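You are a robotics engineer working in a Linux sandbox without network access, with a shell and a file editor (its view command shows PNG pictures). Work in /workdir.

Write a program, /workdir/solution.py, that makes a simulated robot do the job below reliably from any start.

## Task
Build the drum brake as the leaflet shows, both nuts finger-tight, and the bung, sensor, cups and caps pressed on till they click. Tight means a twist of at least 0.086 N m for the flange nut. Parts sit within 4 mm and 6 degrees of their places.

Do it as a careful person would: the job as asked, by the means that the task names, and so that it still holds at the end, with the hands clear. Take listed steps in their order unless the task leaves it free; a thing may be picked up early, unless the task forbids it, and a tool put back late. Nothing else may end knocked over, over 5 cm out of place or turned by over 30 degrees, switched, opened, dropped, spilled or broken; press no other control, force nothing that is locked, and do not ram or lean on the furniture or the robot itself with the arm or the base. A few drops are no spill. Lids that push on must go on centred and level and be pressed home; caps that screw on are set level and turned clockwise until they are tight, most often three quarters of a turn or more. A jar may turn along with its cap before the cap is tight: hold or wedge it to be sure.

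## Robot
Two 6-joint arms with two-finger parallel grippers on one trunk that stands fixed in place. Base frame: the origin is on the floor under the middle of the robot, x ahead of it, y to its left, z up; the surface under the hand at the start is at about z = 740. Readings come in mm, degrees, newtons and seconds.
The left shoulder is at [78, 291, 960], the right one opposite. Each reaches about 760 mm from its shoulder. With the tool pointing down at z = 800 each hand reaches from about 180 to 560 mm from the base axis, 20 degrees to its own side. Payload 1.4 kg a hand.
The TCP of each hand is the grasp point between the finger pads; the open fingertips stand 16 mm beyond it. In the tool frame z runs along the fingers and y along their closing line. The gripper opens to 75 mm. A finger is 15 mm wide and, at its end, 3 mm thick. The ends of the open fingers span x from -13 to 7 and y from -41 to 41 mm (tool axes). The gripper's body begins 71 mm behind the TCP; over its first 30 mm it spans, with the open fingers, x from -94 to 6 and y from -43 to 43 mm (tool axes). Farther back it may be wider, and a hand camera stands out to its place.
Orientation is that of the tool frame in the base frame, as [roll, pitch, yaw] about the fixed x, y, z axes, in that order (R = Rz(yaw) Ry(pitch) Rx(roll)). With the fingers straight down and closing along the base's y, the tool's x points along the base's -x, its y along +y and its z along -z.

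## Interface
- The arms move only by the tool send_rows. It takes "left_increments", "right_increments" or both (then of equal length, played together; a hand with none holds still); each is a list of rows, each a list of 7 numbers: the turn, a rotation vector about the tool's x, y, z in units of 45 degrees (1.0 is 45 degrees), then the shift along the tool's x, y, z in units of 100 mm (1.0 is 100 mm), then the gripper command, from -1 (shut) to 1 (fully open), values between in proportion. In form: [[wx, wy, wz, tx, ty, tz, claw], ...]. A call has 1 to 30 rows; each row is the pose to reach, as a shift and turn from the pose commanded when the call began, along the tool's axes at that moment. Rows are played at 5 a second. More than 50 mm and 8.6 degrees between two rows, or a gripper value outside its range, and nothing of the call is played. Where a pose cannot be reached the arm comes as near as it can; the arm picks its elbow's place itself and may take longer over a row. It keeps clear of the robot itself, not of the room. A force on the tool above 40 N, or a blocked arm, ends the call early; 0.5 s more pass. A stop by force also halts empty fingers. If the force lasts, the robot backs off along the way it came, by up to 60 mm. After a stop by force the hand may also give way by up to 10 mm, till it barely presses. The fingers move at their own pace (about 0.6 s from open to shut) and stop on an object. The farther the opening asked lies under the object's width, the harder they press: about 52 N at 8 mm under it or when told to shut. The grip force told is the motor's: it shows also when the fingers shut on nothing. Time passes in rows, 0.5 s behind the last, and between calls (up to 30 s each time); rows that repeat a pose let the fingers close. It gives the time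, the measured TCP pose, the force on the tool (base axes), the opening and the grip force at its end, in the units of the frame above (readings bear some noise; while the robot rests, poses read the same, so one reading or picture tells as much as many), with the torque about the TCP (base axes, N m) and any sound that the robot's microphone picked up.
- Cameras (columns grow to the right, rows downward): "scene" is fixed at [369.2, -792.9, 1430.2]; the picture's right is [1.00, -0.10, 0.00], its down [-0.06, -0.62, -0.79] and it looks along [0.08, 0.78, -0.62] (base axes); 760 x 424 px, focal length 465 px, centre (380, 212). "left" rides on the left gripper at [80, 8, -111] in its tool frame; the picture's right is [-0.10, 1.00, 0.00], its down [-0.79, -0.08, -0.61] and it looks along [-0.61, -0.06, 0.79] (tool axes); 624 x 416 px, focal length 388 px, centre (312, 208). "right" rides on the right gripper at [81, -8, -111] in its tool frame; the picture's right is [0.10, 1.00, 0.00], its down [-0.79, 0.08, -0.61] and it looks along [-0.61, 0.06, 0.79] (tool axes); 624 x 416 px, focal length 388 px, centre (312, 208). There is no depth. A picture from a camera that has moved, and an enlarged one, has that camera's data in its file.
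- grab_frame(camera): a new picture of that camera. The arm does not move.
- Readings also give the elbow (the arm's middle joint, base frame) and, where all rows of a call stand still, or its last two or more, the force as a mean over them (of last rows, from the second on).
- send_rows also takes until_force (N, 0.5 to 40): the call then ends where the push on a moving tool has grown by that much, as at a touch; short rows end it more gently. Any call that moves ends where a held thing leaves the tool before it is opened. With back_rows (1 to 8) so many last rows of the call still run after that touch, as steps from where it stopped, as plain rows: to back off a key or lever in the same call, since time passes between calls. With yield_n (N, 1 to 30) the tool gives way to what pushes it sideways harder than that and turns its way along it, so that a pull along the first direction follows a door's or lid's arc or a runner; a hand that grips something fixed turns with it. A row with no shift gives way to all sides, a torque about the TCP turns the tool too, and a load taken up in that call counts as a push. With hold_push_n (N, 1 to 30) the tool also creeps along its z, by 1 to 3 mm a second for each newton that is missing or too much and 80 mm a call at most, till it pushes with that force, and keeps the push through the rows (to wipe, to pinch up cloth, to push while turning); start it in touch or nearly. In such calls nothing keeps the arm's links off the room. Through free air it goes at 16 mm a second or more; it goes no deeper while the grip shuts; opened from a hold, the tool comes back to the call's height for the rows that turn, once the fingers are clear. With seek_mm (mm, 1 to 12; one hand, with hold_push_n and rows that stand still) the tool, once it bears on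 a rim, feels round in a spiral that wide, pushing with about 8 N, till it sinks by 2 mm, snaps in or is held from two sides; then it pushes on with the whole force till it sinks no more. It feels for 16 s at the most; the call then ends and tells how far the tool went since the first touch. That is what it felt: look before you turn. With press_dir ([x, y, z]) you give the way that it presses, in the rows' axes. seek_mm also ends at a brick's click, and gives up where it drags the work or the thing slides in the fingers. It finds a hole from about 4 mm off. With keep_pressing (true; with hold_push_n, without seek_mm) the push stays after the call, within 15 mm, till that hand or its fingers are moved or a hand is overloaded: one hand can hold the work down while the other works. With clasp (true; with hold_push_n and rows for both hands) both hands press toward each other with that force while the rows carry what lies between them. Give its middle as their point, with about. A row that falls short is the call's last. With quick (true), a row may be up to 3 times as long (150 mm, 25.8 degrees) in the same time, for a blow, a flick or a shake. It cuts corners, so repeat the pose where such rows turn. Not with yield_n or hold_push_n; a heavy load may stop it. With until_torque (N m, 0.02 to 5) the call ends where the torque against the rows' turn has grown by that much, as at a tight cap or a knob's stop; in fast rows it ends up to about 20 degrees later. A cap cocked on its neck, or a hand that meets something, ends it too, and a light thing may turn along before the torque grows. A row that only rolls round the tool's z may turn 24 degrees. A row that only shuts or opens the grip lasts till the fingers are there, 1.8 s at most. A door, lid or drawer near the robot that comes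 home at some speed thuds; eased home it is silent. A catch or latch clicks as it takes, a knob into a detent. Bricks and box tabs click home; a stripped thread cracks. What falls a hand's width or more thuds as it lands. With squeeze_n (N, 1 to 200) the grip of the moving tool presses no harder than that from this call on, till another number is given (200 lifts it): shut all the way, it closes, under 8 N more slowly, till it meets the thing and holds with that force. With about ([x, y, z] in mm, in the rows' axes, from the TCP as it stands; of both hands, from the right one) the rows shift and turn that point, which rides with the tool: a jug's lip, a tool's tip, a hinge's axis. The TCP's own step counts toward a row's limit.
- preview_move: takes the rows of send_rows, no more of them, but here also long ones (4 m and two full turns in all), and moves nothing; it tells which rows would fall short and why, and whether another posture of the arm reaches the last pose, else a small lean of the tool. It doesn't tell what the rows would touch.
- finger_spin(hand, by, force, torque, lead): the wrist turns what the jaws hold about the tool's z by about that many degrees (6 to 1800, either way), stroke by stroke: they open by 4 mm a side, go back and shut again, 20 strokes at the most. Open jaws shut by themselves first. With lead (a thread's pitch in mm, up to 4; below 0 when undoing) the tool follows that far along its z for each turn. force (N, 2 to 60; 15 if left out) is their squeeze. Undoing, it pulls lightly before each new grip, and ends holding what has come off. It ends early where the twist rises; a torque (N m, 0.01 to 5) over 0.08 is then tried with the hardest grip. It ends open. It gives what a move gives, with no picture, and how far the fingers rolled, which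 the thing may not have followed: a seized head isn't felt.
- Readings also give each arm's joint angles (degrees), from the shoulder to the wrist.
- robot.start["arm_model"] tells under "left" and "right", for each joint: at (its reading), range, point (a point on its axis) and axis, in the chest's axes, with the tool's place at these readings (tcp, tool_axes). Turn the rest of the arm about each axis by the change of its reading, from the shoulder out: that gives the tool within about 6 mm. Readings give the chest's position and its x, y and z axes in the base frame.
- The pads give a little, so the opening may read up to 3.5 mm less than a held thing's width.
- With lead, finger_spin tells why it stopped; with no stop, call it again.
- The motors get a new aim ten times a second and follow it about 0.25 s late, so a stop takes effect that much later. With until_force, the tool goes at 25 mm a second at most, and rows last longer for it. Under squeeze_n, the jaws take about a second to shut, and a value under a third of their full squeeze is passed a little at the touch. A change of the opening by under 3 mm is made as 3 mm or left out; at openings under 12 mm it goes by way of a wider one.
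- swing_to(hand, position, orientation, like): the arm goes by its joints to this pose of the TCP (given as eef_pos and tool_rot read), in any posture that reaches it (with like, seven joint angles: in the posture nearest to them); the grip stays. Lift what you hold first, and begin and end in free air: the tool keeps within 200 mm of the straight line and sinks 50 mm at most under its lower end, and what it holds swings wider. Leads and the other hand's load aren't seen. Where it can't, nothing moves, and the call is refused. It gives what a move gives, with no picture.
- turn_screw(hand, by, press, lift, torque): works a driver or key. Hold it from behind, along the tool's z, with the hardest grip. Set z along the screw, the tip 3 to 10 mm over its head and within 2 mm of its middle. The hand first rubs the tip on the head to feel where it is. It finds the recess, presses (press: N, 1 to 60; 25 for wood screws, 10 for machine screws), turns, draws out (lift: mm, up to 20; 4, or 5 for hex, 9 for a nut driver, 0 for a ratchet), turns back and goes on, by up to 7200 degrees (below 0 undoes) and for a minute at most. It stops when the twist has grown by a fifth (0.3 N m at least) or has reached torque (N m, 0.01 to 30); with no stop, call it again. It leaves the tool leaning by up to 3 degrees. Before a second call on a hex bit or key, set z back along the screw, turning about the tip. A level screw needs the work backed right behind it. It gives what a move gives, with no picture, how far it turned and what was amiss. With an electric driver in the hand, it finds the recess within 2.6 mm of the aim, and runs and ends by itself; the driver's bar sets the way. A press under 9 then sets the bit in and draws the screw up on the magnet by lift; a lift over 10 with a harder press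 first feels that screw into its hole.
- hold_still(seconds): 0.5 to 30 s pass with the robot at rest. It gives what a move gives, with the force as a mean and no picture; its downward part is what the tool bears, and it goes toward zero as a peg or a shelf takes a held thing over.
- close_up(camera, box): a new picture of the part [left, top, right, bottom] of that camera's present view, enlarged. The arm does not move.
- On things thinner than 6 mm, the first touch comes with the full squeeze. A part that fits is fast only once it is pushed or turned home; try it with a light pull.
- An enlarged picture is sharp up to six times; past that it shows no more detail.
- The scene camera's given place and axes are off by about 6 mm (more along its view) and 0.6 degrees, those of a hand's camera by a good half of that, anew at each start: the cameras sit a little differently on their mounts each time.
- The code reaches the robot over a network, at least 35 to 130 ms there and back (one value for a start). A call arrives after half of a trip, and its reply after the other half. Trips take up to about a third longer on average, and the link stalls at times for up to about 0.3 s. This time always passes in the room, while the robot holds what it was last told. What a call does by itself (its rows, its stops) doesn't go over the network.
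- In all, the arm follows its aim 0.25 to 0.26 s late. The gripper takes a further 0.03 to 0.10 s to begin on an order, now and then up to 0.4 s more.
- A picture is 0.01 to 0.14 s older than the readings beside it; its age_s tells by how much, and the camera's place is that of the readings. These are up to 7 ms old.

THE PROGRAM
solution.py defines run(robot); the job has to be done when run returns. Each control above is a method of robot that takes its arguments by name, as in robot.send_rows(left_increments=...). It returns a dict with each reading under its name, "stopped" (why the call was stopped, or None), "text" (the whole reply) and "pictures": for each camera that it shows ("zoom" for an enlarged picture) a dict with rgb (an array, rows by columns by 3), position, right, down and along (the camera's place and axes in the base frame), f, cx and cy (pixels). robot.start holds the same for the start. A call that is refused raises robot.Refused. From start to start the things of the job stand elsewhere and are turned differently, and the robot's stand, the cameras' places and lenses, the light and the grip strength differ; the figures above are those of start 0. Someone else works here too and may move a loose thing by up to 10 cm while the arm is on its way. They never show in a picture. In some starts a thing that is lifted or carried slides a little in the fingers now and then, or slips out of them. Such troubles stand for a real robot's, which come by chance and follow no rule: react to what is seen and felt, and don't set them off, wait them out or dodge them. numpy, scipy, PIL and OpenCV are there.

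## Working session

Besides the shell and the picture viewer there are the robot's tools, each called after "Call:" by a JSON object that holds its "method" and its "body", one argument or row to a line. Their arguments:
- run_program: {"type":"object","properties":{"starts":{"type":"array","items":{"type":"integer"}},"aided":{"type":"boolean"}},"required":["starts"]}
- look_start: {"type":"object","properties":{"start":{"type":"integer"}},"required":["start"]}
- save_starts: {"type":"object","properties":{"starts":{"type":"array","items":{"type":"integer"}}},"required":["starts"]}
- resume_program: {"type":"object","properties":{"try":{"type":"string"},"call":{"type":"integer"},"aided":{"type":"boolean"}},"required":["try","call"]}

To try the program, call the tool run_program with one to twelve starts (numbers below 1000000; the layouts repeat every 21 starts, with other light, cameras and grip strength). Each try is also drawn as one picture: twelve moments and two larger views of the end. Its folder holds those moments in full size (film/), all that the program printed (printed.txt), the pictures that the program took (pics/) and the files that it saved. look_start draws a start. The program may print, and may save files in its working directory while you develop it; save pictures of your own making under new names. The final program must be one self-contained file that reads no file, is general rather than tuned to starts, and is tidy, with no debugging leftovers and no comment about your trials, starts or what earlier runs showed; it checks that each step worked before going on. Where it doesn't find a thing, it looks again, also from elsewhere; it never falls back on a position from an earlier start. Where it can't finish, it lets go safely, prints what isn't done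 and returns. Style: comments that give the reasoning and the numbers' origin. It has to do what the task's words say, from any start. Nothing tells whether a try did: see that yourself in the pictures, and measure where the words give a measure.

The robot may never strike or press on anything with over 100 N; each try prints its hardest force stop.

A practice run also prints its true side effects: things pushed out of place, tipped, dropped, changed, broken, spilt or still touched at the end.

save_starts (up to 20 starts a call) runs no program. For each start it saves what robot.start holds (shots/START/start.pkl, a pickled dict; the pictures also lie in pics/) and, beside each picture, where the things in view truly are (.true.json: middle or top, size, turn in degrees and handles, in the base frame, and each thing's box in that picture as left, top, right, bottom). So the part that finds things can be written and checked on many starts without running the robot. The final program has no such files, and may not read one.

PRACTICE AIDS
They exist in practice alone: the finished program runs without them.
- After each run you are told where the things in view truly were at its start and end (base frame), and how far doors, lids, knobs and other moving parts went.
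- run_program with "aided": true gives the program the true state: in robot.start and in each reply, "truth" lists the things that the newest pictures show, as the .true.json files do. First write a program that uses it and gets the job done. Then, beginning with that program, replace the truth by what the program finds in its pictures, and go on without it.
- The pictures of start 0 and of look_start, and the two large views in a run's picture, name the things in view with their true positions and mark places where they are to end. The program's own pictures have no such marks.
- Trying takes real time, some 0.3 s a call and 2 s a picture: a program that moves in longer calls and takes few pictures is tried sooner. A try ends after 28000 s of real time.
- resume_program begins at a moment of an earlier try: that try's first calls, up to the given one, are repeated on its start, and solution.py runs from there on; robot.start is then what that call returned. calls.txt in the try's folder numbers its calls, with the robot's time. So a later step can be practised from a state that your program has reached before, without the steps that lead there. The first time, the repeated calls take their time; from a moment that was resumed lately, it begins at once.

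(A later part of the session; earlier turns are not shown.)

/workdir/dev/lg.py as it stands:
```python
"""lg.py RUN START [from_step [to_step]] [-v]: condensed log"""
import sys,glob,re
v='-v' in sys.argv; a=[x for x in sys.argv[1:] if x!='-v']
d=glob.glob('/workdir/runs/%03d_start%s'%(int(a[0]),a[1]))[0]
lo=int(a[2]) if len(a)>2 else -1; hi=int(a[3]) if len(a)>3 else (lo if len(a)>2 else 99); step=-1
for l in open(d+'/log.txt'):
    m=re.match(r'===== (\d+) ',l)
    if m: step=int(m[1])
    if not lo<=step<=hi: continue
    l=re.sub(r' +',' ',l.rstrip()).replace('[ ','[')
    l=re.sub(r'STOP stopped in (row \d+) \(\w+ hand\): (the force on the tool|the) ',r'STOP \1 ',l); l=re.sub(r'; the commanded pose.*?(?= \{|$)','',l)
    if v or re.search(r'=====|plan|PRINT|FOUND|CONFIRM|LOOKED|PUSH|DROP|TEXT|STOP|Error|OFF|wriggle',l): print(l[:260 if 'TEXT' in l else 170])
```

Call:
{"method": "run_program", "body": {
  "starts": [21,33,35,38,39,40,44,45,48,49]
}}

```text
start 21: the program ran to its end; ended at 2121 s after 1185 calls; force stops 0; side effects: none; picture: runs/044_start21/film.png
truly, at the start (base frame, mm): wheel cylinder middle [451.0, 302.0, 757.0], turned -94.0 degrees; anchor block middle [400.0, 244.0, 749.0], turned -72.0 degrees; anchor cover plate middle [550.0, 367.0, 754.0], turned -84.0 degrees; leading brake shoe middle [563.0, 177.0, 756.0], turned -100.0 degrees; green hold-down spring middle [507.0, -227.0, 747.0], turned -55.0 degrees; trailing brake shoe middle [519.0, -86.0, 756.0], turned -95.0 degrees; green hold-down spring middle [577.0, -246.0, 747.0], turned -95.0 degrees; handbrake lever middle [698.0, 383.0, 760.0], turned 6.0 degrees; adjuster pawl middle [664.0, 382.0, 760.0], turned 6.0 degrees; adjuster strut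 middle [602.0, 373.0, 757.0], turned -84.0 degrees; red return spring middle [637.0, -271.0, 746.0], turned -89.0 degrees; blue return spring middle [574.0, -323.0, 746.0], turned -124.0 degrees; spring cup middle [412.0, -256.0, 744.0], turned -56.0 degrees; teal pivot cap middle [354.0, -161.0, 745.0], turned -127.0 degrees; flange nut middle [423.0, 93.0, 746.0], turned -60.0 degrees; spring cup middle [425.0, -362.0, 744.0], turned -115.0 degrees
truly, at the end (base frame, mm): wheel cylinder middle [607.0, 40.0, 785.0], turned -89.0 degrees; anchor block middle [457.0, 40.0, 777.0], turned -90.0 degrees; anchor cover plate middle [457.0, 40.0, 788.0], turned 89.0 degrees; leading brake shoe middle [533.0, 103.0, 784.0], turned -90.0 degrees; trailing brake shoe middle [533.0, -23.0, 784.0], turned -91.0 degrees; green hold-down spring middle [535.0, -41.0, 793.0], turned -23.0 degrees; handbrake lever middle [540.0, -12.0, 793.0], turned -91.0 degrees; adjuster pawl middle [567.0, 87.0, 793.0], turned -90.0 degrees; adjuster strut middle [564.0, 41.0, 793.0], turned -90.0 degrees; red return spring middle [584.0, 40.0, 795.0], turned -91.0 degrees; blue return spring middle [480.0, 40.0, 792.0], turned -90.0 degrees; spring cup middle [535.0, -39.0, 805.0], turned -158.0 degrees; teal pivot cap middle [584.0, -21.0, 797.0], turned -99.0 degrees; flange nut middle [457.0, 25.0, 795.0], turned -116.0 degrees; flange nut middle [457.0, 55.0, 795.0], turned -128.0 degrees; wheel speed sensor middle [508.0, 69.0, 787.0], turned -126.0 degrees
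sensor: something is in the fingers' way
bung: it has slipped out of the fingers
bung: it isn't where it was seen
The brake is built.

start 33: the program ran to its end; ended at 2359 s after 1223 calls; force stops 0; side effects: none; picture: runs/044_start33/film.png
truly, at the start (base frame, mm): wheel cylinder middle [415.0, 132.0, 757.0], turned -67.0 degrees; anchor block middle [342.0, 242.0, 749.0], turned -58.0 degrees; anchor cover plate middle [588.0, 392.0, 754.0], turned -90.0 degrees; leading brake shoe middle [511.0, 244.0, 756.0], turned -91.0 degrees; green hold-down spring middle [457.0, -279.0, 747.0], turned -75.0 degrees; trailing brake shoe middle [570.0, -134.0, 756.0], turned -58.0 degrees; green hold-down spring middle [497.0, -313.0, 747.0], turned -115.0 degrees; handbrake lever middle [737.0, 392.0, 760.0], turned 0.0 degrees; adjuster pawl middle [703.0, 394.0, 760.0], turned 0.0 degrees; adjuster strut middle [640.0, 392.0, 757.0], turned -90.0 degrees; red return spring middle [637.0, -296.0, 746.0], turned -77.0 degrees; blue return spring middle [573.0, -296.0, 746.0], turned -104.0 degrees; spring cup middle [368.0, -240.0, 744.0], turned -100.0 degrees; teal pivot cap middle [426.0, -133.0, 745.0], turned -91.0 degrees; flange nut middle [406.0, 54.0, 746.0], turned -85.0 degrees; spring cup middle [570.0, -384.0, 744.0], turned -95.0 degrees
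truly, at the end (base frame, mm): wheel cylinder middle [607.0, 40.0, 785.0], turned -90.0 degrees; anchor block middle [457.0, 40.0, 777.0], turned -90.0 degrees; anchor cover plate middle [457.0, 40.0, 788.0], turned -90.0 degrees; leading brake shoe middle [532.0, 102.0, 784.0], turned -91.0 degrees; trailing brake shoe middle [533.0, -22.0, 784.0], turned -90.0 degrees; green hold-down spring middle [535.0, -38.0, 793.0], turned -41.0 degrees; handbrake lever middle [539.0, -12.0, 793.0], turned -90.0 degrees; adjuster pawl middle [567.0, 86.0, 793.0], turned -90.0 degrees; adjuster strut middle [564.0, 40.0, 793.0], turned -90.0 degrees; red return spring middle [583.0, 40.0, 795.0], turned -90.0 degrees; blue return spring middle [478.0, 42.0, 792.0], turned -90.0 degrees; spring cup middle [535.0, 119.0, 805.0], turned -100.0 degrees; teal pivot cap middle [583.0, -20.0, 797.0], turned -76.0 degrees; flange nut middle [457.0, 25.0, 795.0], turned -172.0 degrees; spring cup middle [535.0, -39.0, 805.0], turned -37.0 degrees; teal pivot cap middle [583.0, 99.0, 797.0], turned 8.0 degrees
pawl: it isn't where it was seen
handbrake lever: it has slipped out of the fingers
red spring: it has slipped out of the fingers
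The brake is built.

start 35: the program ran to its end; ended at 1259 s after 480 calls; force stops 0; side effects: none; picture: runs/044_start35/film.png
truly, at the start (base frame, mm): wheel cylinder middle [407.0, 170.0, 757.0], turned -105.0 degrees; anchor block middle [357.0, 337.0, 749.0], turned -127.0 degrees; anchor cover plate middle [450.0, 384.0, 754.0], turned -78.0 degrees; leading brake shoe middle [560.0, 181.0, 756.0], turned -117.0 degrees; green hold-down spring middle [466.0, -185.0, 747.0], turned -97.0 degrees; trailing brake shoe middle [527.0, -114.0, 756.0], turned -84.0 degrees; green hold-down spring middle [593.0, -356.0, 747.0], turned -115.0 degrees; handbrake lever middle [596.0, 415.0, 760.0], turned 12.0 degrees; adjuster pawl middle [562.0, 410.0, 760.0], turned 12.0 degrees; adjuster strut middle [501.0, 394.0, 757.0], turned -78.0 degrees; red return spring middle [652.0, -297.0, 746.0], turned -106.0 degrees; spring cup middle [381.0, -267.0, 744.0], turned -85.0 degrees; teal pivot cap middle [324.0, -104.0, 745.0], turned -103.0 degrees; flange nut middle [424.0, 94.0, 746.0], turned -113.0 degrees; spring cup middle [331.0, -257.0, 744.0], turned -118.0 degrees; flange nut middle [385.0, -67.0, 746.0], turned -58.0 degrees
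truly, at the end (base frame, mm): wheel cylinder middle [460.0, 269.0, 756.0], turned 65.0 degrees; anchor block middle [457.0, 40.0, 777.0], turned 91.0 degrees; anchor cover plate middle [361.0, 225.0, 741.0], turned 135.0 degrees; leading brake shoe middle [340.0, 44.0, 756.0], turned 180.0 degrees; green hold-down spring middle [466.0, -185.0, 747.0], turned -97.0 degrees; trailing brake shoe middle [527.0, -114.0, 756.0], turned -84.0 degrees; green hold-down spring middle [593.0, -356.0, 747.0], turned -115.0 degrees; handbrake lever middle [596.0, 415.0, 760.0], turned 12.0 degrees; adjuster pawl middle [562.0, 410.0, 760.0], turned 12.0 degrees; adjuster strut middle [377.0, 140.0, 749.0], turned -5.0 degrees; red return spring middle [652.0, -297.0, 746.0], turned -106.0 degrees; blue return spring middle [585.0, -230.0, 746.0], turned -66.0 degrees; spring cup middle [381.0, -267.0, 744.0], turned -85.0 degrees; teal pivot cap middle [324.0, -104.0, 745.0], turned -103.0 degrees; flange nut middle [424.0, 94.0, 746.0], turned -113.0 degrees; spring cup middle [331.0, -257.0, 744.0], turned -118.0 degrees
sensor: it isn't where it was seen
wheel cylinder: it doesn't go onto its seat
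wheel cylinder: it has slipped out of the fingers
wheel cylinder: it has slipped out of the fingers
Stopped: the wheel cylinder couldn't be fitted.
Not fitted: wheel cylinder, leading shoe, trailing shoe, cover plate, flange nut, flange nut, hold-down spring, hold-down spring, spring cup, spring cup, pawl, handbrake lever, strut, red spring, blue spring, pivot cap, pivot cap.

start 38: the program ran to its end; ended at 2111 s after 1124 calls; force stops 0; side effects: none; picture: runs/044_start38/film.png
truly, at the start (base frame, mm): wheel cylinder middle [364.0, 201.0, 757.0], turned -110.0 degrees; anchor block middle [385.0, 323.0, 749.0], turned -106.0 degrees; anchor cover plate middle [468.0, 358.0, 754.0], turned -89.0 degrees; leading brake shoe middle [554.0, 208.0, 756.0], turned -108.0 degrees; green hold-down spring middle [465.0, -296.0, 747.0], turned -122.0 degrees; trailing brake shoe middle [522.0, -125.0, 756.0], turned -85.0 degrees; green hold-down spring middle [618.0, -294.0, 747.0], turned -72.0 degrees; handbrake lever middle [616.0, 361.0, 760.0], turned 1.0 degrees; adjuster pawl middle [583.0, 363.0, 760.0], turned 1.0 degrees; adjuster strut middle [520.0, 359.0, 757.0], turned -89.0 degrees; red return spring middle [690.0, -290.0, 746.0], turned -101.0 degrees; blue return spring middle [553.0, -301.0, 746.0], turned -97.0 degrees; spring cup middle [480.0, -210.0, 744.0], turned -77.0 degrees; teal pivot cap middle [336.0, -67.0, 745.0], turned -111.0 degrees; flange nut middle [386.0, 118.0, 746.0], turned -96.0 degrees; spring cup middle [414.0, -252.0, 744.0], turned -65.0 degrees
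truly, at the end (base frame, mm): wheel cylinder middle [607.0, 40.0, 785.0], turned -90.0 degrees; anchor block middle [457.0, 40.0, 777.0], turned 90.0 degrees; anchor cover plate middle [457.0, 40.0, 788.0], turned 90.0 degrees; leading brake shoe middle [533.0, 103.0, 784.0], turned -88.0 degrees; trailing brake shoe middle [532.0, -23.0, 784.0], turned -90.0 degrees; green hold-down spring middle [533.0, -40.0, 793.0], turned 3.0 degrees; handbrake lever middle [539.0, -12.0, 793.0], turned -90.0 degrees; adjuster pawl middle [568.0, 89.0, 793.0], turned -88.0 degrees; adjuster strut middle [563.0, 39.0, 793.0], turned -90.0 degrees; red return spring middle [583.0, 41.0, 795.0], turned -91.0 degrees; blue return spring middle [480.0, 40.0, 792.0], turned -91.0 degrees; spring cup middle [535.0, 119.0, 805.0], turned 133.0 degrees; teal pivot cap middle [584.0, 102.0, 797.0], turned -98.0 degrees; flange nut middle [457.0, 25.0, 795.0], turned 177.0 degrees; spring cup middle [535.0, -39.0, 805.0], turned -171.0 degrees; teal pivot cap middle [583.0, -20.0, 797.0], turned -97.0 degrees
red spring: it doesn't go onto its seat
The brake is built.

start 39: the program ran to its end; ended at 1811 s after 1007 calls; force stops 0; side effects: none; picture: runs/044_start39/film.png
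truly, at the start (base frame, mm): wheel cylinder middle [390.0, 238.0, 757.0], turned -119.0 degrees; anchor block middle [434.0, 340.0, 749.0], turned -76.0 degrees; anchor cover plate middle [547.0, 375.0, 754.0], turned -80.0 degrees; leading brake shoe middle [558.0, 189.0, 756.0], turned -92.0 degrees; green hold-down spring middle [485.0, -238.0, 747.0], turned -79.0 degrees; trailing brake shoe middle [526.0, -142.0, 756.0], turned -76.0 degrees; green hold-down spring middle [508.0, -313.0, 747.0], turned -77.0 degrees; handbrake lever middle [693.0, 401.0, 760.0], turned 10.0 degrees; adjuster pawl middle [660.0, 397.0, 760.0], turned 10.0 degrees; adjuster strut middle [598.0, 384.0, 757.0], turned -80.0 degrees; red return spring middle [615.0, -321.0, 746.0], turned -89.0 degrees; blue return spring middle [556.0, -276.0, 746.0], turned -79.0 degrees; spring cup middle [429.0, -240.0, 744.0], turned -125.0 degrees; teal pivot cap middle [326.0, -30.0, 745.0], turned -100.0 degrees; flange nut middle [322.0, 25.0, 746.0], turned -113.0 degrees; spring cup middle [455.0, -307.0, 744.0], turned -107.0 degrees
truly, at the end (base frame, mm): wheel cylinder middle [607.0, 40.0, 785.0], turned -90.0 degrees; anchor cover plate middle [457.0, 39.0, 788.0], turned -90.0 degrees; leading brake shoe middle [533.0, 103.0, 784.0], turned -90.0 degrees; green hold-down spring middle [536.0, -38.0, 793.0], turned -20.0 degrees; trailing brake shoe middle [533.0, -23.0, 784.0], turned -90.0 degrees; handbrake lever middle [539.0, -12.0, 793.0], turned -90.0 degrees; adjuster pawl middle [568.0, 87.0, 793.0], turned -90.0 degrees; adjuster strut middle [565.0, 40.0, 793.0], turned -90.0 degrees; red return spring middle [582.0, 40.0, 795.0], turned 90.0 degrees; blue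 return spring middle [479.0, 39.0, 792.0], turned -91.0 degrees; spring cup middle [535.0, -39.0, 805.0], turned 145.0 degrees; teal pivot cap middle [583.0, -20.0, 797.0], turned -84.0 degrees; flange nut middle [457.0, 25.0, 795.0], turned -173.0 degrees; spring cup middle [535.0, 119.0, 805.0], turned -91.0 degrees; flange nut middle [457.0, 55.0, 795.0], turned -172.0 degrees; wheel speed sensor middle [508.0, 69.0, 787.0], turned -67.0 degrees
hold-down spring: it isn't where it was seen
The brake is built.

start 40: the program ran to its end; ended at 2075 s after 1126 calls; force stops 0; side effects: none; picture: runs/044_start40/film.png
truly, at the start (base frame, mm): wheel cylinder middle [361.0, 245.0, 757.0], turned -99.0 degrees; anchor block middle [415.0, 338.0, 749.0], turned -94.0 degrees; anchor cover plate middle [486.0, 455.0, 754.0], turned -115.0 degrees; leading brake shoe middle [555.0, 206.0, 756.0], turned -85.0 degrees; green hold-down spring middle [469.0, -275.0, 747.0], turned -99.0 degrees; trailing brake shoe middle [499.0, -182.0, 756.0], turned -94.0 degrees; green hold-down spring middle [612.0, -366.0, 747.0], turned -70.0 degrees; handbrake lever middle [621.0, 393.0, 760.0], turned -25.0 degrees; adjuster pawl middle [591.0, 409.0, 760.0], turned -25.0 degrees; adjuster strut middle [533.0, 433.0, 757.0], turned -115.0 degrees; red return spring middle [619.0, -229.0, 746.0], turned -92.0 degrees; blue return spring middle [565.0, -301.0, 746.0], turned -95.0 degrees; spring cup middle [381.0, -281.0, 744.0], turned -81.0 degrees; teal pivot cap middle [433.0, -27.0, 745.0], turned -57.0 degrees; flange nut middle [363.0, 9.0, 746.0], turned -91.0 degrees; spring cup middle [426.0, -259.0, 744.0], turned -128.0 degrees
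truly, at the end (base frame, mm): wheel cylinder middle [607.0, 40.0, 785.0], turned 90.0 degrees; anchor block middle [457.0, 40.0, 777.0], turned 90.0 degrees; anchor cover plate middle [457.0, 40.0, 788.0], turned 89.0 degrees; leading brake shoe middle [533.0, 102.0, 784.0], turned -90.0 degrees; green hold-down spring middle [534.0, 123.0, 793.0], turned -124.0 degrees; trailing brake shoe middle [533.0, -23.0, 784.0], turned -90.0 degrees; handbrake lever middle [540.0, -13.0, 793.0], turned -90.0 degrees; adjuster pawl middle [568.0, 86.0, 793.0], turned -89.0 degrees; adjuster strut middle [565.0, 40.0, 793.0], turned -90.0 degrees; red return spring middle [583.0, 39.0, 795.0], turned 90.0 degrees; blue return spring middle [478.0, 39.0, 792.0], turned -90.0 degrees; teal pivot cap middle [433.0, -27.0, 745.0], turned -57.0 degrees; flange nut middle [457.0, 25.0, 795.0], turned -111.0 degrees; spring cup middle [535.0, -39.0, 805.0], turned 127.0 degrees; teal pivot cap middle [584.0, 100.0, 797.0], turned 15.0 degrees; flange nut middle [457.0, 55.0, 795.0], turned 177.0 degrees
hold-down spring: it isn't where it was seen
pawl: it has slid too far in the fingers
pivot cap: it isn't where it was seen
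pivot cap: it isn't where it was seen
Stopped: the pivot cap couldn't be fitted.
Not fitted: pivot cap.

start 44: the program ran to its end; ended at 1705 s after 974 calls; force stops 0; side effects: none; picture: runs/044_start44/film.png
truly, at the start (base frame, mm): wheel cylinder middle [340.0, 223.0, 757.0], turned -111.0 degrees; anchor block middle [413.0, 352.0, 749.0], turned -61.0 degrees; anchor cover plate middle [565.0, 380.0, 754.0], turned -71.0 degrees; leading brake shoe middle [534.0, 201.0, 756.0], turned -110.0 degrees; green hold-down spring middle [429.0, -129.0, 747.0], turned -71.0 degrees; trailing brake shoe middle [553.0, -117.0, 756.0], turned -119.0 degrees; green hold-down spring middle [391.0, -278.0, 747.0], turned -100.0 degrees; handbrake lever middle [705.0, 429.0, 760.0], turned 19.0 degrees; adjuster pawl middle [673.0, 420.0, 760.0], turned 19.0 degrees; adjuster strut middle [614.0, 397.0, 757.0], turned -71.0 degrees; red return spring middle [650.0, -323.0, 746.0], turned -62.0 degrees; blue return spring middle [567.0, -264.0, 746.0], turned -83.0 degrees; spring cup middle [418.0, -215.0, 744.0], turned -88.0 degrees; teal pivot cap middle [364.0, -69.0, 745.0], turned -99.0 degrees; flange nut middle [316.0, 4.0, 746.0], turned -82.0 degrees; spring cup middle [464.0, -324.0, 744.0], turned -59.0 degrees
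truly, at the end (base frame, mm): wheel cylinder middle [607.0, 40.0, 785.0], turned -90.0 degrees; leading brake shoe middle [532.0, 103.0, 784.0], turned -90.0 degrees; trailing brake shoe middle [533.0, -23.0, 784.0], turned -90.0 degrees; green hold-down spring middle [534.0, -39.0, 793.0], turned -26.0 degrees; handbrake lever middle [539.0, -12.0, 793.0], turned -90.0 degrees; adjuster pawl middle [566.0, 88.0, 793.0], turned -89.0 degrees; adjuster strut middle [564.0, 41.0, 793.0], turned -89.0 degrees; red return spring middle [584.0, 40.0, 795.0], turned 90.0 degrees; spring cup middle [535.0, 119.0, 805.0], turned -87.0 degrees; teal pivot cap middle [584.0, -21.0, 797.0], turned -70.0 degrees; spring cup middle [535.0, -39.0, 805.0], turned 166.0 degrees; teal pivot cap middle [583.0, 101.0, 797.0], turned -11.0 degrees; ribbed parts rest middle [642.0, 407.0, 746.0], turned -71.0 degrees
The brake is built.

start 45: the program ran to its end; ended at 1714 s after 922 calls; force stops 0; side effects: none; picture: runs/044_start45/film.png
truly, at the start (base frame, mm): wheel cylinder middle [344.0, 241.0, 757.0], turned -102.0 degrees; anchor block middle [333.0, 346.0, 749.0], turned -57.0 degrees; anchor cover plate middle [456.0, 365.0, 754.0], turned -88.0 degrees; leading brake shoe middle [555.0, 181.0, 756.0], turned -124.0 degrees; green hold-down spring middle [545.0, -263.0, 747.0], turned -109.0 degrees; trailing brake shoe middle [506.0, -134.0, 756.0], turned -77.0 degrees; green hold-down spring middle [531.0, -357.0, 747.0], turned -101.0 degrees; handbrake lever middle [605.0, 371.0, 760.0], turned 2.0 degrees; adjuster pawl middle [571.0, 372.0, 760.0], turned 2.0 degrees; adjuster strut middle [508.0, 367.0, 757.0], turned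 -88.0 degrees; red return spring middle [725.0, -254.0, 746.0], turned -84.0 degrees; blue return spring middle [660.0, -261.0, 746.0], turned -123.0 degrees; spring cup middle [391.0, -289.0, 744.0], turned -114.0 degrees; teal pivot cap middle [318.0, -113.0, 745.0], turned -88.0 degrees; flange nut middle [338.0, -10.0, 746.0], turned -100.0 degrees; spring cup middle [435.0, -294.0, 744.0], turned -60.0 degrees
truly, at the end (base frame, mm): wheel cylinder middle [607.0, 40.0, 785.0], turned 90.0 degrees; anchor block middle [457.0, 40.0, 777.0], turned -90.0 degrees; anchor cover plate middle [457.0, 40.0, 788.0], turned -90.0 degrees; leading brake shoe middle [533.0, 102.0, 784.0], turned -90.0 degrees; green hold-down spring middle [536.0, -38.0, 793.0], turned -34.0 degrees; trailing brake shoe middle [533.0, -23.0, 784.0], turned -90.0 degrees; handbrake lever middle [540.0, -13.0, 793.0], turned -90.0 degrees; adjuster strut middle [565.0, 40.0, 793.0], turned -90.0 degrees; red return spring middle [584.0, 41.0, 795.0], turned -91.0 degrees; blue return spring middle [480.0, 39.0, 792.0], turned -90.0 degrees; spring cup middle [535.0, -39.0, 805.0], turned 156.0 degrees; flange nut middle [457.0, 55.0, 795.0], turned -111.0 degrees; teal pivot cap middle [584.0, -21.0, 797.0], turned 8.0 degrees; flange nut middle [457.0, 25.0, 795.0], turned -172.0 degrees; wheel speed sensor middle [508.0, 69.0, 787.0], turned -105.0 degrees; yellow inspection bung middle [511.0, 18.0, 777.0], turned -161.0 degrees
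pawl: it has slipped out of the fingers
pivot cap: it has slid too far in the fingers
The brake is built.

start 48: the program ran to its end; ended at 2062 s after 1140 calls; force stops 0; side effects: none; picture: runs/044_start48/film.png
truly, at the start (base frame, mm): wheel cylinder middle [344.0, 263.0, 757.0], turned -89.0 degrees; anchor block middle [433.0, 227.0, 749.0], turned -75.0 degrees; anchor cover plate middle [428.0, 400.0, 754.0], turned -90.0 degrees; leading brake shoe middle [574.0, 260.0, 756.0], turned -95.0 degrees; green hold-down spring middle [520.0, -290.0, 747.0], turned -80.0 degrees; trailing brake shoe middle [499.0, -157.0, 756.0], turned -93.0 degrees; green hold-down spring middle [393.0, -350.0, 747.0], turned -116.0 degrees; handbrake lever middle [577.0, 402.0, 760.0], turned 0.0 degrees; adjuster pawl middle [543.0, 404.0, 760.0], turned 0.0 degrees; adjuster strut middle [480.0, 401.0, 757.0], turned -90.0 degrees; red return spring middle [697.0, -306.0, 746.0], turned -123.0 degrees; blue return spring middle [655.0, -175.0, 746.0], turned -82.0 degrees; spring cup middle [384.0, -259.0, 744.0], turned -111.0 degrees; teal pivot cap middle [337.0, -154.0, 745.0], turned -104.0 degrees; flange nut middle [323.0, 121.0, 746.0], turned -108.0 degrees; spring cup middle [443.0, -330.0, 744.0], turned -119.0 degrees
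truly, at the end (base frame, mm): wheel cylinder middle [607.0, 40.0, 785.0], turned 90.0 degrees; anchor cover plate middle [457.0, 40.0, 788.0], turned -91.0 degrees; leading brake shoe middle [533.0, 102.0, 784.0], turned -90.0 degrees; green hold-down spring middle [535.0, -40.0, 793.0], turned -3.0 degrees; trailing brake shoe middle [533.0, -23.0, 784.0], turned -90.0 degrees; handbrake lever middle [540.0, -13.0, 793.0], turned -90.0 degrees; adjuster pawl middle [567.0, 87.0, 793.0], turned -89.0 degrees; adjuster strut middle [564.0, 40.0, 793.0], turned -89.0 degrees; red return spring middle [584.0, 39.0, 795.0], turned -90.0 degrees; blue return spring middle [480.0, 39.0, 792.0], turned 90.0 degrees; spring cup middle [535.0, -39.0, 805.0], turned -156.0 degrees; teal pivot cap middle [583.0, 100.0, 797.0], turned -14.0 degrees; flange nut middle [457.0, 55.0, 795.0], turned -176.0 degrees; spring cup middle [535.0, 119.0, 805.0], turned -103.0 degrees; teal pivot cap middle [584.0, -21.0, 797.0], turned -82.0 degrees; wheel speed sensor middle [508.0, 69.0, 787.0], turned -104.0 degrees
spring cup: the hand didn't get there
spring cup: the hand didn't get there
The brake is built.

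start 49: the program ran to its end; ended at 1753 s after 1010 calls; force stops 0; side effects: none; picture: runs/044_start49/film.png
truly, at the start (base frame, mm): wheel cylinder middle [358.0, 190.0, 757.0], turned -108.0 degrees; anchor block middle [337.0, 319.0, 749.0], turned -79.0 degrees; anchor cover plate middle [476.0, 376.0, 754.0], turned -55.0 degrees; leading brake shoe middle [502.0, 221.0, 756.0], turned -99.0 degrees; green hold-down spring middle [546.0, -258.0, 747.0], turned -119.0 degrees; trailing brake shoe middle [497.0, -117.0, 756.0], turned -102.0 degrees; green hold-down spring middle [531.0, -357.0, 747.0], turned -77.0 degrees; handbrake lever middle [598.0, 461.0, 760.0], turned 35.0 degrees; adjuster pawl middle [569.0, 443.0, 760.0], turned 35.0 degrees; adjuster strut middle [518.0, 405.0, 757.0], turned -55.0 degrees; red return spring middle [631.0, -159.0, 746.0], turned -88.0 degrees; blue return spring middle [654.0, -321.0, 746.0], turned -116.0 degrees; spring cup middle [541.0, -213.0, 744.0], turned -75.0 degrees; teal pivot cap middle [417.0, -23.0, 745.0], turned -124.0 degrees; flange nut middle [408.0, 75.0, 746.0], turned -87.0 degrees; spring cup middle [333.0, -303.0, 744.0], turned -58.0 degrees
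truly, at the end (base frame, mm): wheel cylinder middle [607.0, 40.0, 785.0], turned -90.0 degrees; leading brake shoe middle [533.0, 103.0, 784.0], turned -90.0 degrees; trailing brake shoe middle [533.0, -23.0, 784.0], turned -90.0 degrees; green hold-down spring middle [535.0, 118.0, 793.0], turned -77.0 degrees; handbrake lever middle [540.0, -12.0, 793.0], turned -90.0 degrees; adjuster pawl middle [567.0, 87.0, 793.0], turned -90.0 degrees; adjuster strut middle [565.0, 40.0, 793.0], turned -90.0 degrees; red return spring middle [585.0, 40.0, 795.0], turned 90.0 degrees; blue return spring middle [479.0, 39.0, 792.0], turned -91.0 degrees; spring cup middle [535.0, -39.0, 805.0], turned -30.0 degrees; teal pivot cap middle [584.0, 100.0, 797.0], turned -112.0 degrees; spring cup middle [535.0, 119.0, 805.0], turned -41.0 degrees; teal pivot cap middle [584.0, -20.0, 797.0], turned -26.0 degrees; wheel speed sensor middle [508.0, 69.0, 787.0], turned -87.0 degrees; yellow inspection bung middle [511.0, 18.0, 777.0], turned -123.0 degrees; ribbed parts rest middle [543.0, 422.0, 746.0], turned -55.0 degrees
trailing shoe: it isn't where it was seen
The brake is built.
```

```bash
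cd /workdir/dev; python3 lg.py 044 35 3 3 | cut -c1-200 | head -90
```

```text
===== 3 wheel cylinder
plan wheel cylinder [409.0 166.7 740.0] 164 0 left cost 3.6 lean 25 w26 in 0 out 0 (array([16.9, -19.2, 79.9]), array([23.9, -8.7, 108.5])) (46, 46)
 OFF [-5.9 3.9 18.2 1.4 1.5 -0.2]
 OFF [0.4 2.5 8.0 0.8 0.1 0.1]
150 wriggle l by [-0.5 -2.0 -7.0] miss [1.4 -1.0 2.6] 0.8 f[-4.8 1.5 -1.1] w25.2
 OFF [2.6 -0.1 3.9 -0.3 -0.5 0.1]
153 wriggle l by [-1.7 0.4 -5.3] miss [1.1 -1.8 4.9] 1.0 f[-1.3 2.5 5.3] w25.2
 OFF [2.7 -0.5 4.1 -0.6 -0.3 -0.4]
156 wriggle l by [-2.2 -0.1 -5.3] miss [2.0 0.1 3.5] 0.4 f[-5.2 3.7 4.8] w25.2
 OFF [2.8 -0.3 3.8 -0.2 -0.4 -0.0]
159 wriggle l by [-1.9 0.2 -5.2] miss [1.2 -0.4 3.4] 0.4 f[-0.5 1.5 8.4] w25.2
 OFF [2.8 -0.3 3.7 -0.5 -0.5 0.3]
 OFF [-0.9 1.0 12.4 0.5 0.2 -0.1]
166 wriggle l by [0.9 -1.0 -11.4] miss [1.1 -1.1 2.8] 0.6 f[0.8 0.5 2.8] w25.2
 OFF [2.0 -0.4 3.8 0.2 -0.3 -0.1]
169 wriggle l by [-1.5 0.7 -5.0] miss [0.8 -1.1 3.6] 0.7 f[-3.3 1.9 4.4] w25.2
 OFF [2.3 -0.5 3.5 -0.2 -1.2 -0.5]
172 wriggle l by [-1.6 0.5 -5.8] miss [1.1 -1.1 4.7] 1.0 f[-2.9 2.4 6.3] w25.2
 OFF [2.3 -0.3 3.7 -0.3 -0.9 -0.1]
175 wriggle l by [-1.1 -0.1 -4.6] miss [1.3 0.2 4.6] 0.2 f[-6.3 2.8 5.0] w25.2
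 OFF [1.7 -0.4 3.8 -0.1 -0.0 0.1]
 OFF [0.8 0.9 14.1 0.3 -0.2 0.2]
182 wriggle l by [-0.8 -1.0 -13.1] miss [1.5 -1.0 2.1] 0.5 f[-4.7 1.6 1.6] w25.2
 OFF [2.2 -0.4 3.7 0.1 -0.6 0.1]
185 wriggle l by [-1.0 0.4 -4.0] miss [0.2 -2.6 4.9] 1.1 f[-4.7 2.1 3.8] w25.2
 OFF [2.3 -0.5 4.0 -0.8 -0.6 -0.0]
188 wriggle l by [-2.1 0.1 -6.6] miss [1.3 0.2 4.4] 0.8 f[-4.7 2.9 4.4] w25.2
 OFF [2.4 -0.3 3.7 -0.6 -0.7 0.0]
191 wriggle l by [-2.3 -0.0 -6.0] miss [2.0 0.1 5.2] 0.4 f[-1.1 1.8 6.9] w25.2
 OFF [2.4 -0.3 3.8 -0.1 -0.4 0.1]
 OFF [-0.4 1.3 13.0 0.6 0.5 0.2]
198 wriggle l by [0.0 -1.0 -12.1] miss [1.7 -0.4 2.6] 0.7 f[-4.0 1.4 0.6] w25.2
 OFF [2.1 -0.3 3.7 -0.2 -0.7 0.2]
201 wriggle l by [-1.1 1.3 -5.7] miss [0.7 -2.1 4.9] 1.1 f[-3.4 1.9 4.5] w25.2
 OFF [2.2 -0.7 3.8 -0.8 -0.5 -0.5]
204 wriggle l by [-2.3 0.1 -6.5] miss [1.5 0.1 4.0] 0.7 f[-0.2 1.8 7.3] w25.2
 OFF [2.4 -0.5 3.9 -0.6 -0.5 -0.2]
207 wriggle l by [-1.9 0.0 -5.6] miss [1.3 -0.2 3.6] 0.6 f[0.0 2.3 7.2] w25.2
 OFF [2.5 -0.3 3.6 0.2 -0.6 0.4]
 OFF [0.1 1.1 14.4 0.1 -0.0 0.4]
214 wriggle l by [-0.1 -1.1 -13.4] miss [1.5 -0.8 2.3] 0.8 f[-3.1 3.1 2.4] w25.1
 OFF [2.2 -0.4 3.7 -0.2 -0.5 -0.1]
217 wriggle l by [-1.2 -0.0 -4.1] miss [1.2 -0.7 4.9] 0.8 f[-1.4 4.4 8.7] w25.1
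 OFF [2.4 -0.5 3.8 -0.3 -0.7 -0.1]
220 wriggle l by [-2.2 0.2 -6.7] miss [1.0 -0.2 5.4] 0.2 f[-5.1 3.1 4.7] w25.1
 OFF [1.0 -0.4 3.5 -0.1 -0.2 -0.0]
223 wriggle l by [-0.6 0.1 -4.8] miss [0.0 -1.1 4.3] 0.4 f[-4.8 4.0 6.0] w25.1
 OFF [1.0 -0.5 3.7 -0.4 -0.2 0.0]
 OFF [-1.5 0.4 11.2 -0.0 0.2 0.1]
229 wriggle l by [1.5 -0.4 -10.2] miss [0.4 -0.6 3.4] 0.3 f[-5.0 2.5 1.3] w25.1
 OFF [-0.1 -0.4 3.6 -0.0 0.1 -0.0]
232 wriggle l by [0.6 0.5 -4.5] miss [1.1 -2.6 5.4] 1.3 f[-1.9 2.2 6.7] w25.1
 OFF [3.0 -0.8 4.0 -0.9 -0.6 -0.2]
235 wriggle l by [-2.3 0.0 -5.3] miss [2.8 0.4 4.7] 0.7 f[-6.2 2.9 6.0] w25.1
 OFF [3.2 -0.5 3.8 0.0 -0.7 0.1]
238 wriggle l by [-2.8 0.4 -5.6] miss [2.1 -1.4 5.1] 0.5 f[0.5 1.4 5.4] w25.1
 OFF [3.3 -0.5 3.9 -0.3 -0.5 0.2]
 OFF [-2.2 0.5 12.9 0.3 0.5 0.3]
244 wriggle l by [1.9 -0.3 -11.9] miss [1.9 -0.6 2.9] 0.9 f[-1.5 1.1 2.6] w25.1
 OFF [2.3 -0.6 3.8 -0.5 -0.6 -0.2]
247 wriggle l by [-2.0 0.4 -5.6] miss [1.6 -0.5 4.5] 0.5 f[-5.3 5.0 5.1] w25.1
 OFF [2.4 -0.5 3.7 -0.1 -0.6 -0.1]
250 wriggle l by [-2.5 0.6 -6.5] miss [1.3 -0.6 3.3] 0.6 f[-0.2 3.9 7.4] w25.1
 OFF [2.6 -0.5 3.2 -0.0 -1.4 -0.0]
253 wriggle l by [-1.3 0.4 -5.5] miss [-0.4 -1.9 4.9] 0.4 f[0.2 1.7 7.3] w25.1
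 OFF [0.5 -0.5 3.6 -0.3 0.1 0.1]
PRINT 257 wheel cylinder: it doesn't go onto its seat
 OFF [-200.0 131.1 -11.5 1.0 0.7 -14.7]
261 glide l by [1.3 -0.1 -16.6] miss [0.8 -2.1 11.6] 1.3 f[1.7 -0.8 -0.6] w25.1 STOP row 4 changed by as much as was asked {'until_force': 6}
plan wheel cylinder [411.2 163.7 739.8] 166 0 left cost 5.4 lean 23 w26 in 0 out 0 (array([19.0, -13.8, 84.4]), array([22.8, -4.5, 109.4])) (46, 46)
PRINT 273 wheel cylinder: it has slipped out of the fingers
FOUND wheel cylinder [463.6 266.2 752.8] -20 106 score 0.44 rough
 OFF [-129.8 221.8 -6.8 -136.6 31.9 89.3]
 OFF [-129.1 221.9 -7.1 -134.9 30.3 91.1]
CONFIRM wheel cylinder True [463.2 264.6 754.3] -25 112
LOOKED for wheel cylinder True calls 7 cpu 23
plan wheel cylinder [477.4 257.7 760.7] -25 112 NONE None
293 glide l by [0.6 -0.4 -15.0] miss [-1.1 -0.6 11.5] 0.2 f[-1.9 3.0 0.6] w7.0 STOP row 3 changed by as much as was asked {'until_force': 6}
plan wheel cylinder [477.8 257.6 760.3] -25 112 NONE None
310 glide l by [0.4 1.0 -16.1] miss [-0.1 -1.2 12.0] 0.0 f[1.4 -0.3 1.3] w6.5 STOP row 3 changed by as much as was asked {'until_force': 6}
plan wheel cylinder [477.7 257.2 760.5] -25 112 NONE None
PRINT 321 wheel cylinder: it has slipped out of the fingers
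FOUND strut [377.5 140.0 750.5] 87 26 score 0.45 rough
CONFIRM strut False [382.8 136.0 749.8] 90 31
FOUND strut [435.5 366.9 744.2] -40 57 score 0.51 rough
CONFIRM strut False [435.5 366.9 744.2] -40 57
FOUND strut [375.7 139.6 751.7] 93 73 score 0.50 rough
CONFIRM strut True [377.9 134.5 749.0] 161 90
LOOKED for strut True calls 21 cpu 75
plan wheel cylinder [477.5 257.5 760.5] -25 112 NONE None
```

```bash
cd /workdir/dev; python3 lg.py 044 40 -1 -1 | grep -i "cap"; python3 lg.py 044 40 18 19 | cut -c1-200 | head -70; python3 lg.py 044 40 9 12 | cut -c1-160
```

```text
FOUND pivot cap [359.2 -213.1 745.0] -0 0 score 0.81
FOUND pivot cap [433.0 -30.7 745.0] 0 0 score 0.67
===== 18 pivot cap
plan pivot cap [359.2 -213.1 740.0] -0 0 left cost 6.1 lean 28 w14 in 0 out 0 (array([28.0, -0.1, -0.3]), array([17.0, 22.4, 51.3])) (34, 22)
plan pivot cap [433.0 -30.7 740.0] 0 0 left cost 7.3 lean 0 w14 in 0 out 8 (array([-0.0, -0.0, -103.3]), array([-0.0, -0.0, -0.0])) (34, 34) RELAY [360.0 0.0]
 OFF [4.8 0.5 34.3 0.2 -0.2 0.0]
 OFF [0.1 -4.0 9.2 -1.4 -0.0 0.5]
961 wriggle l by [-0.1 4.0 -7.0] miss [0.5 -0.7 3.9] 0.3 f[1.6 -1.2 6.8] w12.8
 OFF [0.5 -1.9 8.0 -1.6 -0.5 0.4]
 OFF [0.3 0.3 15.6 -1.6 -0.1 -0.4]
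966 wriggle l by [-0.5 0.4 -13.3] miss [1.4 -0.0 -0.1] 0.3 f[1.3 -1.1 0.5] w12.8
 OFF [0.9 0.4 2.0 -1.4 -0.2 -0.3]
968 send l [581.5 95.6 810.1] r51 tw-0.03 f[2.4 -1.7 9.5] w12.8 TEXT heard: snap
 OFF [4.5 2.6 6.1 -18.8 18.0 2.9]
 OFF [2.7 1.3 -1.5 -0.1 -0.1 0.2]
===== True [array([3.3, 0.9, -1.5, -0.1, -0.1, 6.2])]
===== 19 pivot cap
plan pivot cap [433.0 -30.7 740.0] 0 0 left cost 8.8 lean 0 w14 in 0 out 8 (array([-0.0, -0.0, -103.3]), array([-0.0, -0.0, -0.0])) (34, 34) RELAY [360.0 0.0]
PRINT 978 pivot cap: it isn't where it was seen
FOUND pivot cap [432.9 -30.9 745.0] -0 0 score 0.38
 OFF [-150.4 -6.6 -51.7 0.2 -0.1 -0.0]
 OFF [-150.0 -6.9 -51.5 0.2 -0.1 -0.4]
CONFIRM pivot cap True [433.0 -30.9 745.1] -1 0
LOOKED for pivot cap True calls 6 cpu 1
plan pivot cap [433.0 -30.9 740.1] -1 0 left cost 8.8 lean 0 w14 in 0 out 8 (array([0.0, 0.0, -103.9]), array([-0.0, -0.0, -0.0])) (34, 34) RELAY [360.0 0.0]
PRINT 988 pivot cap: it isn't where it was seen
FOUND pivot cap [503.9 509.1 745.0] 0 0 score 0.39
 OFF [-80.6 533.2 -49.9 0.2 -0.1 0.2]
 OFF [-81.8 535.0 -49.9 0.2 -0.1 -0.0]
CONFIRM pivot cap False [502.6 510.8 745.0] -0 0
FOUND pivot cap [615.3 94.0 774.7] 15 138 score 0.36 rough
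 OFF [37.0 121.2 -10.4 132.4 19.5 -83.5]
 OFF [36.9 121.2 -10.5 132.3 19.6 -83.5]
CONFIRM pivot cap False [616.3 94.5 778.4] 6 113
LOOKED for pivot cap False calls 137 cpu 97
===== False []
PRINT 1125 Stopped: the pivot cap couldn't be fitted.
PRINT 1126 Not fitted: pivot cap.
===== 9 hold-down spring
plan hold-down spring [613.6 -368.9 739.2] 0 0 right cost 3.2 lean 24 w17 in 0 out 0 (array([23.8, -3.4, -7.7]), array([24.0, -0.0, -0.0])) (36.6, 36.6) RELAY [
plan hold-down spring [469.5 -277.9 739.2] -0 0 right cost 3.1 lean 0 w17 in 0 out 0 (array([-0.0, -0.0, -2.8]), array([-0.0, -0.0, -0.0])) (36.6, 36.6) RELAY [
PRINT 609 hold-down spring: it isn't where it was seen
FOUND hold-down spring [491.0 -341.4 746.2] -0 0 score 0.81
 OFF [-40.4 -455.6 -47.6 0.1 -0.1 0.2]
 OFF [-40.4 -454.9 -47.5 0.1 -0.1 0.4]
CONFIRM hold-down spring True [492.4 -340.3 746.3] 0 0
LOOKED for hold-down spring True calls 8 cpu 1
plan hold-down spring [613.6 -368.9 739.2] 0 0 right cost 3.2 lean 24 w17 in 0 out 0 (array([23.8, -3.4, -7.7]), array([24.0, -0.0, -0.0])) (36.6, 36.6) RELAY [
plan hold-down spring [492.4 -340.3 739.3] 0 0 right cost 3.1 lean 0 w17 in 0 out 0 (array([0.0, -0.0, 4.9]), array([-0.0, -0.0, -0.0])) (36.6, 36.6) RELAY [360
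 OFF [-176.1 -117.7 -26.8 0.3 -0.2 -0.5]
634 glide r by [-0.1 -0.6 -15.0] miss [0.4 0.8 12.6] 0.1 f[-0.7 0.8 1.1] w15.6 STOP row 3 changed by as much as was asked {'until_force': 6}
plan hold-down spring [613.6 -368.9 739.2] 0 0 right cost 3.2 lean 24 w17 in 0 out 0 (array([23.8, -3.4, -7.7]), array([23.8, 2.8, 6.3])) (36.6, 36.6) RELAY [36
plan hold-down spring [360.0 2.4 739.2] -0 0 left cost 1.6 lean 16 w17 in 0 out 0 (array([16.0, -0.2, -0.7]), array([5.6, -15.1, -69.0])) (36.6, 36.6)
 OFF [-2.7 -0.7 40.8 0.0 -0.7 0.3]
 OFF [1.3 -2.3 29.6 -0.0 0.1 -0.5]
652 wriggle l by [-1.3 2.3 -11.6] miss [-1.7 -0.6 -3.0] 0.4 f[4.5 -1.0 -0.7] w15.6
 OFF [-1.4 -0.3 15.5 0.2 0.3 -0.4]
655 wriggle l by [-1.0 0.3 -7.8] miss [0.2 -0.4 0.2] 0.4 f[2.2 -0.1 5.0] w15.6
 OFF [0.2 -0.7 0.6 -0.1 -0.3 0.2]
 OFF [-0.5 -0.5 0.6 -0.2 -0.2 0.2]
 OFF [-1.4 -0.3 0.1 -0.2 -0.4 0.3]
===== True [array([-1.4, -0.3, 0.1, -0.2, -0.4, -0.7])]
===== 10 hold-down spring
plan hold-down spring [613.6 -368.9 739.2] 0 0 right cost 3.4 lean 24 w17 in 0 out 0 (array([23.8, -3.4, -7.7]), array([16.3, 17.7, 46.1])) (36.6, 28.6)
 OFF [-0.9 -1.1 36.6 -0.2 -0.1 0.0]
 OFF [2.4 -0.9 30.7 0.1 -0.4 -0.2]
678 wriggle r by [-2.4 0.9 -12.7] miss [-1.0 -0.1 -0.2] 0.6 f[1.2 0.4 0.9] w15.6
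 OFF [-1.0 0.5 18.5 -0.2 -0.2 0.3]
681 wriggle r by [0.9 0.3 -5.1] miss [0.8 0.5 -0.8] 0.2 f[0.6 -0.1 1.9] w15.6
 OFF [1.5 0.4 -0.8 0.0 -0.4 0.3]
683 wriggle r by [-1.5 -0.4 0.8] miss [1.0 0.2 -1.2] 0.4 f[2.3 0.4 1.3] w15.6
 OFF [1.1 0.4 -0.9 0.3 -0.7 0.0]
 OFF [1.0 0.3 -0.9 0.4 -0.8 0.0]
 OFF [1.0 -0.2 -0.4 0.6 -0.7 0.1]
===== True [array([1.0, -0.2, -0.4, 0.6, -0.7, -0.9])]
===== 11 spring cup
plan spring cup [423.2 -263.2 740.0] 0 0 right cost 3.2 lean 0 w21 in 0 out 0 (array([-0.0, -0.0, -5.1]), array([-0.0, -0.0, -0.0])) (41.2, 41.2) RELAY [360.0 0
plan spring cup [378.2 -284.2 740.0] -0 0 right cost 3.2 lean 0 w21 in 0 out 0 (array([-0.0, -0.0, -2.5]), array([-0.0, -0.0, -0.0])) (41.2, 41.2) RELAY [360.0 
 OFF [-176.5 -117.3 -39.2 0.4 0.2 -0.3]
700 glide r by [0.3 -1.0 -15.3] miss [-0.4 1.2 11.6] 0.2 f[-1.6 -1.6 0.5] w20.7 STOP row 4 changed by as much as was asked {'until_force': 6}
plan spring cup [423.2 -263.2 740.0] 0 0 right cost 3.2 lean 0 w21 in 0 out 0 (array([-0.0, -0.0, -5.1]), array([-0.0, -0.0, -5.6])) (41.2, 41.2) RELAY [360.0 -
plan spring cup [360.1 1.6 740.0] 1 0 left cost 1.6 lean 16 w21 in 0 out 0 (array([16.0, 0.4, 1.2]), array([9.4, -13.1, -53.6])) (41.2, 33.2)
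 OFF [-0.3 0.2 29.1 0.4 -1.0 0.0]
 OFF [-0.1 -2.3 13.2 -0.0 0.1 -0.3]
722 wriggle l by [0.1 2.2 -9.2] miss [-0.4 -0.0 1.1] 0.2 f[0.4 -0.9 0.3] w20.7
 OFF [-0.2 -0.4 5.1 0.0 0.2 -0.4]
726 send l [533.4 119.9 816.4] r-54 tw-0.01 f[-0.8 0.6 20.8] w20.7 TEXT heard: snap
 OFF [-0.0 -0.4 0.2 -0.1 -0.0 -0.4]
 OFF [-0.0 -0.1 0.4 0.3 0.1 0.4]
===== True [array([-0.0, -0.1, 0.4, 0.3, 0.1, -0.6])]
===== 12 spring cup
plan spring cup [423.2 -263.2 740.0] 0 0 right cost 2.4 lean 20 w21 in 0 out 0 (array([-19.9, -2.5, 6.8]), array([6.4, 18.9, -109.5])) (41.2, 41.2)
 OFF [1.0 -1.1 26.9 0.2 -0.7 0.5]
 OFF [0.7 -0.3 15.0 0.0 -0.7 -0.5]
745 wriggle r by [-0.7 0.3 -11.0] miss [-0.0 0.0 -0.9] 0.2 f[0.6 0.8 0.4] w20.9
 OFF [-0.2 0.1 2.6 -0.0 -0.5 0.4]
749 send r [532.0 -42.7 815.7] r-110 tw-0.04 f[0.5 -7.1 15.6] w20.9 TEXT heard: snap
 OFF [0.1 -0.4 -1.9 0.2 -0.2 0.2]
 OFF [0.1 0.0 0.1 -0.1 -0.3 0.1]
===== True [array([0.1, 0.0, 0.1, -0.1, -0.3, 0.1])]
```

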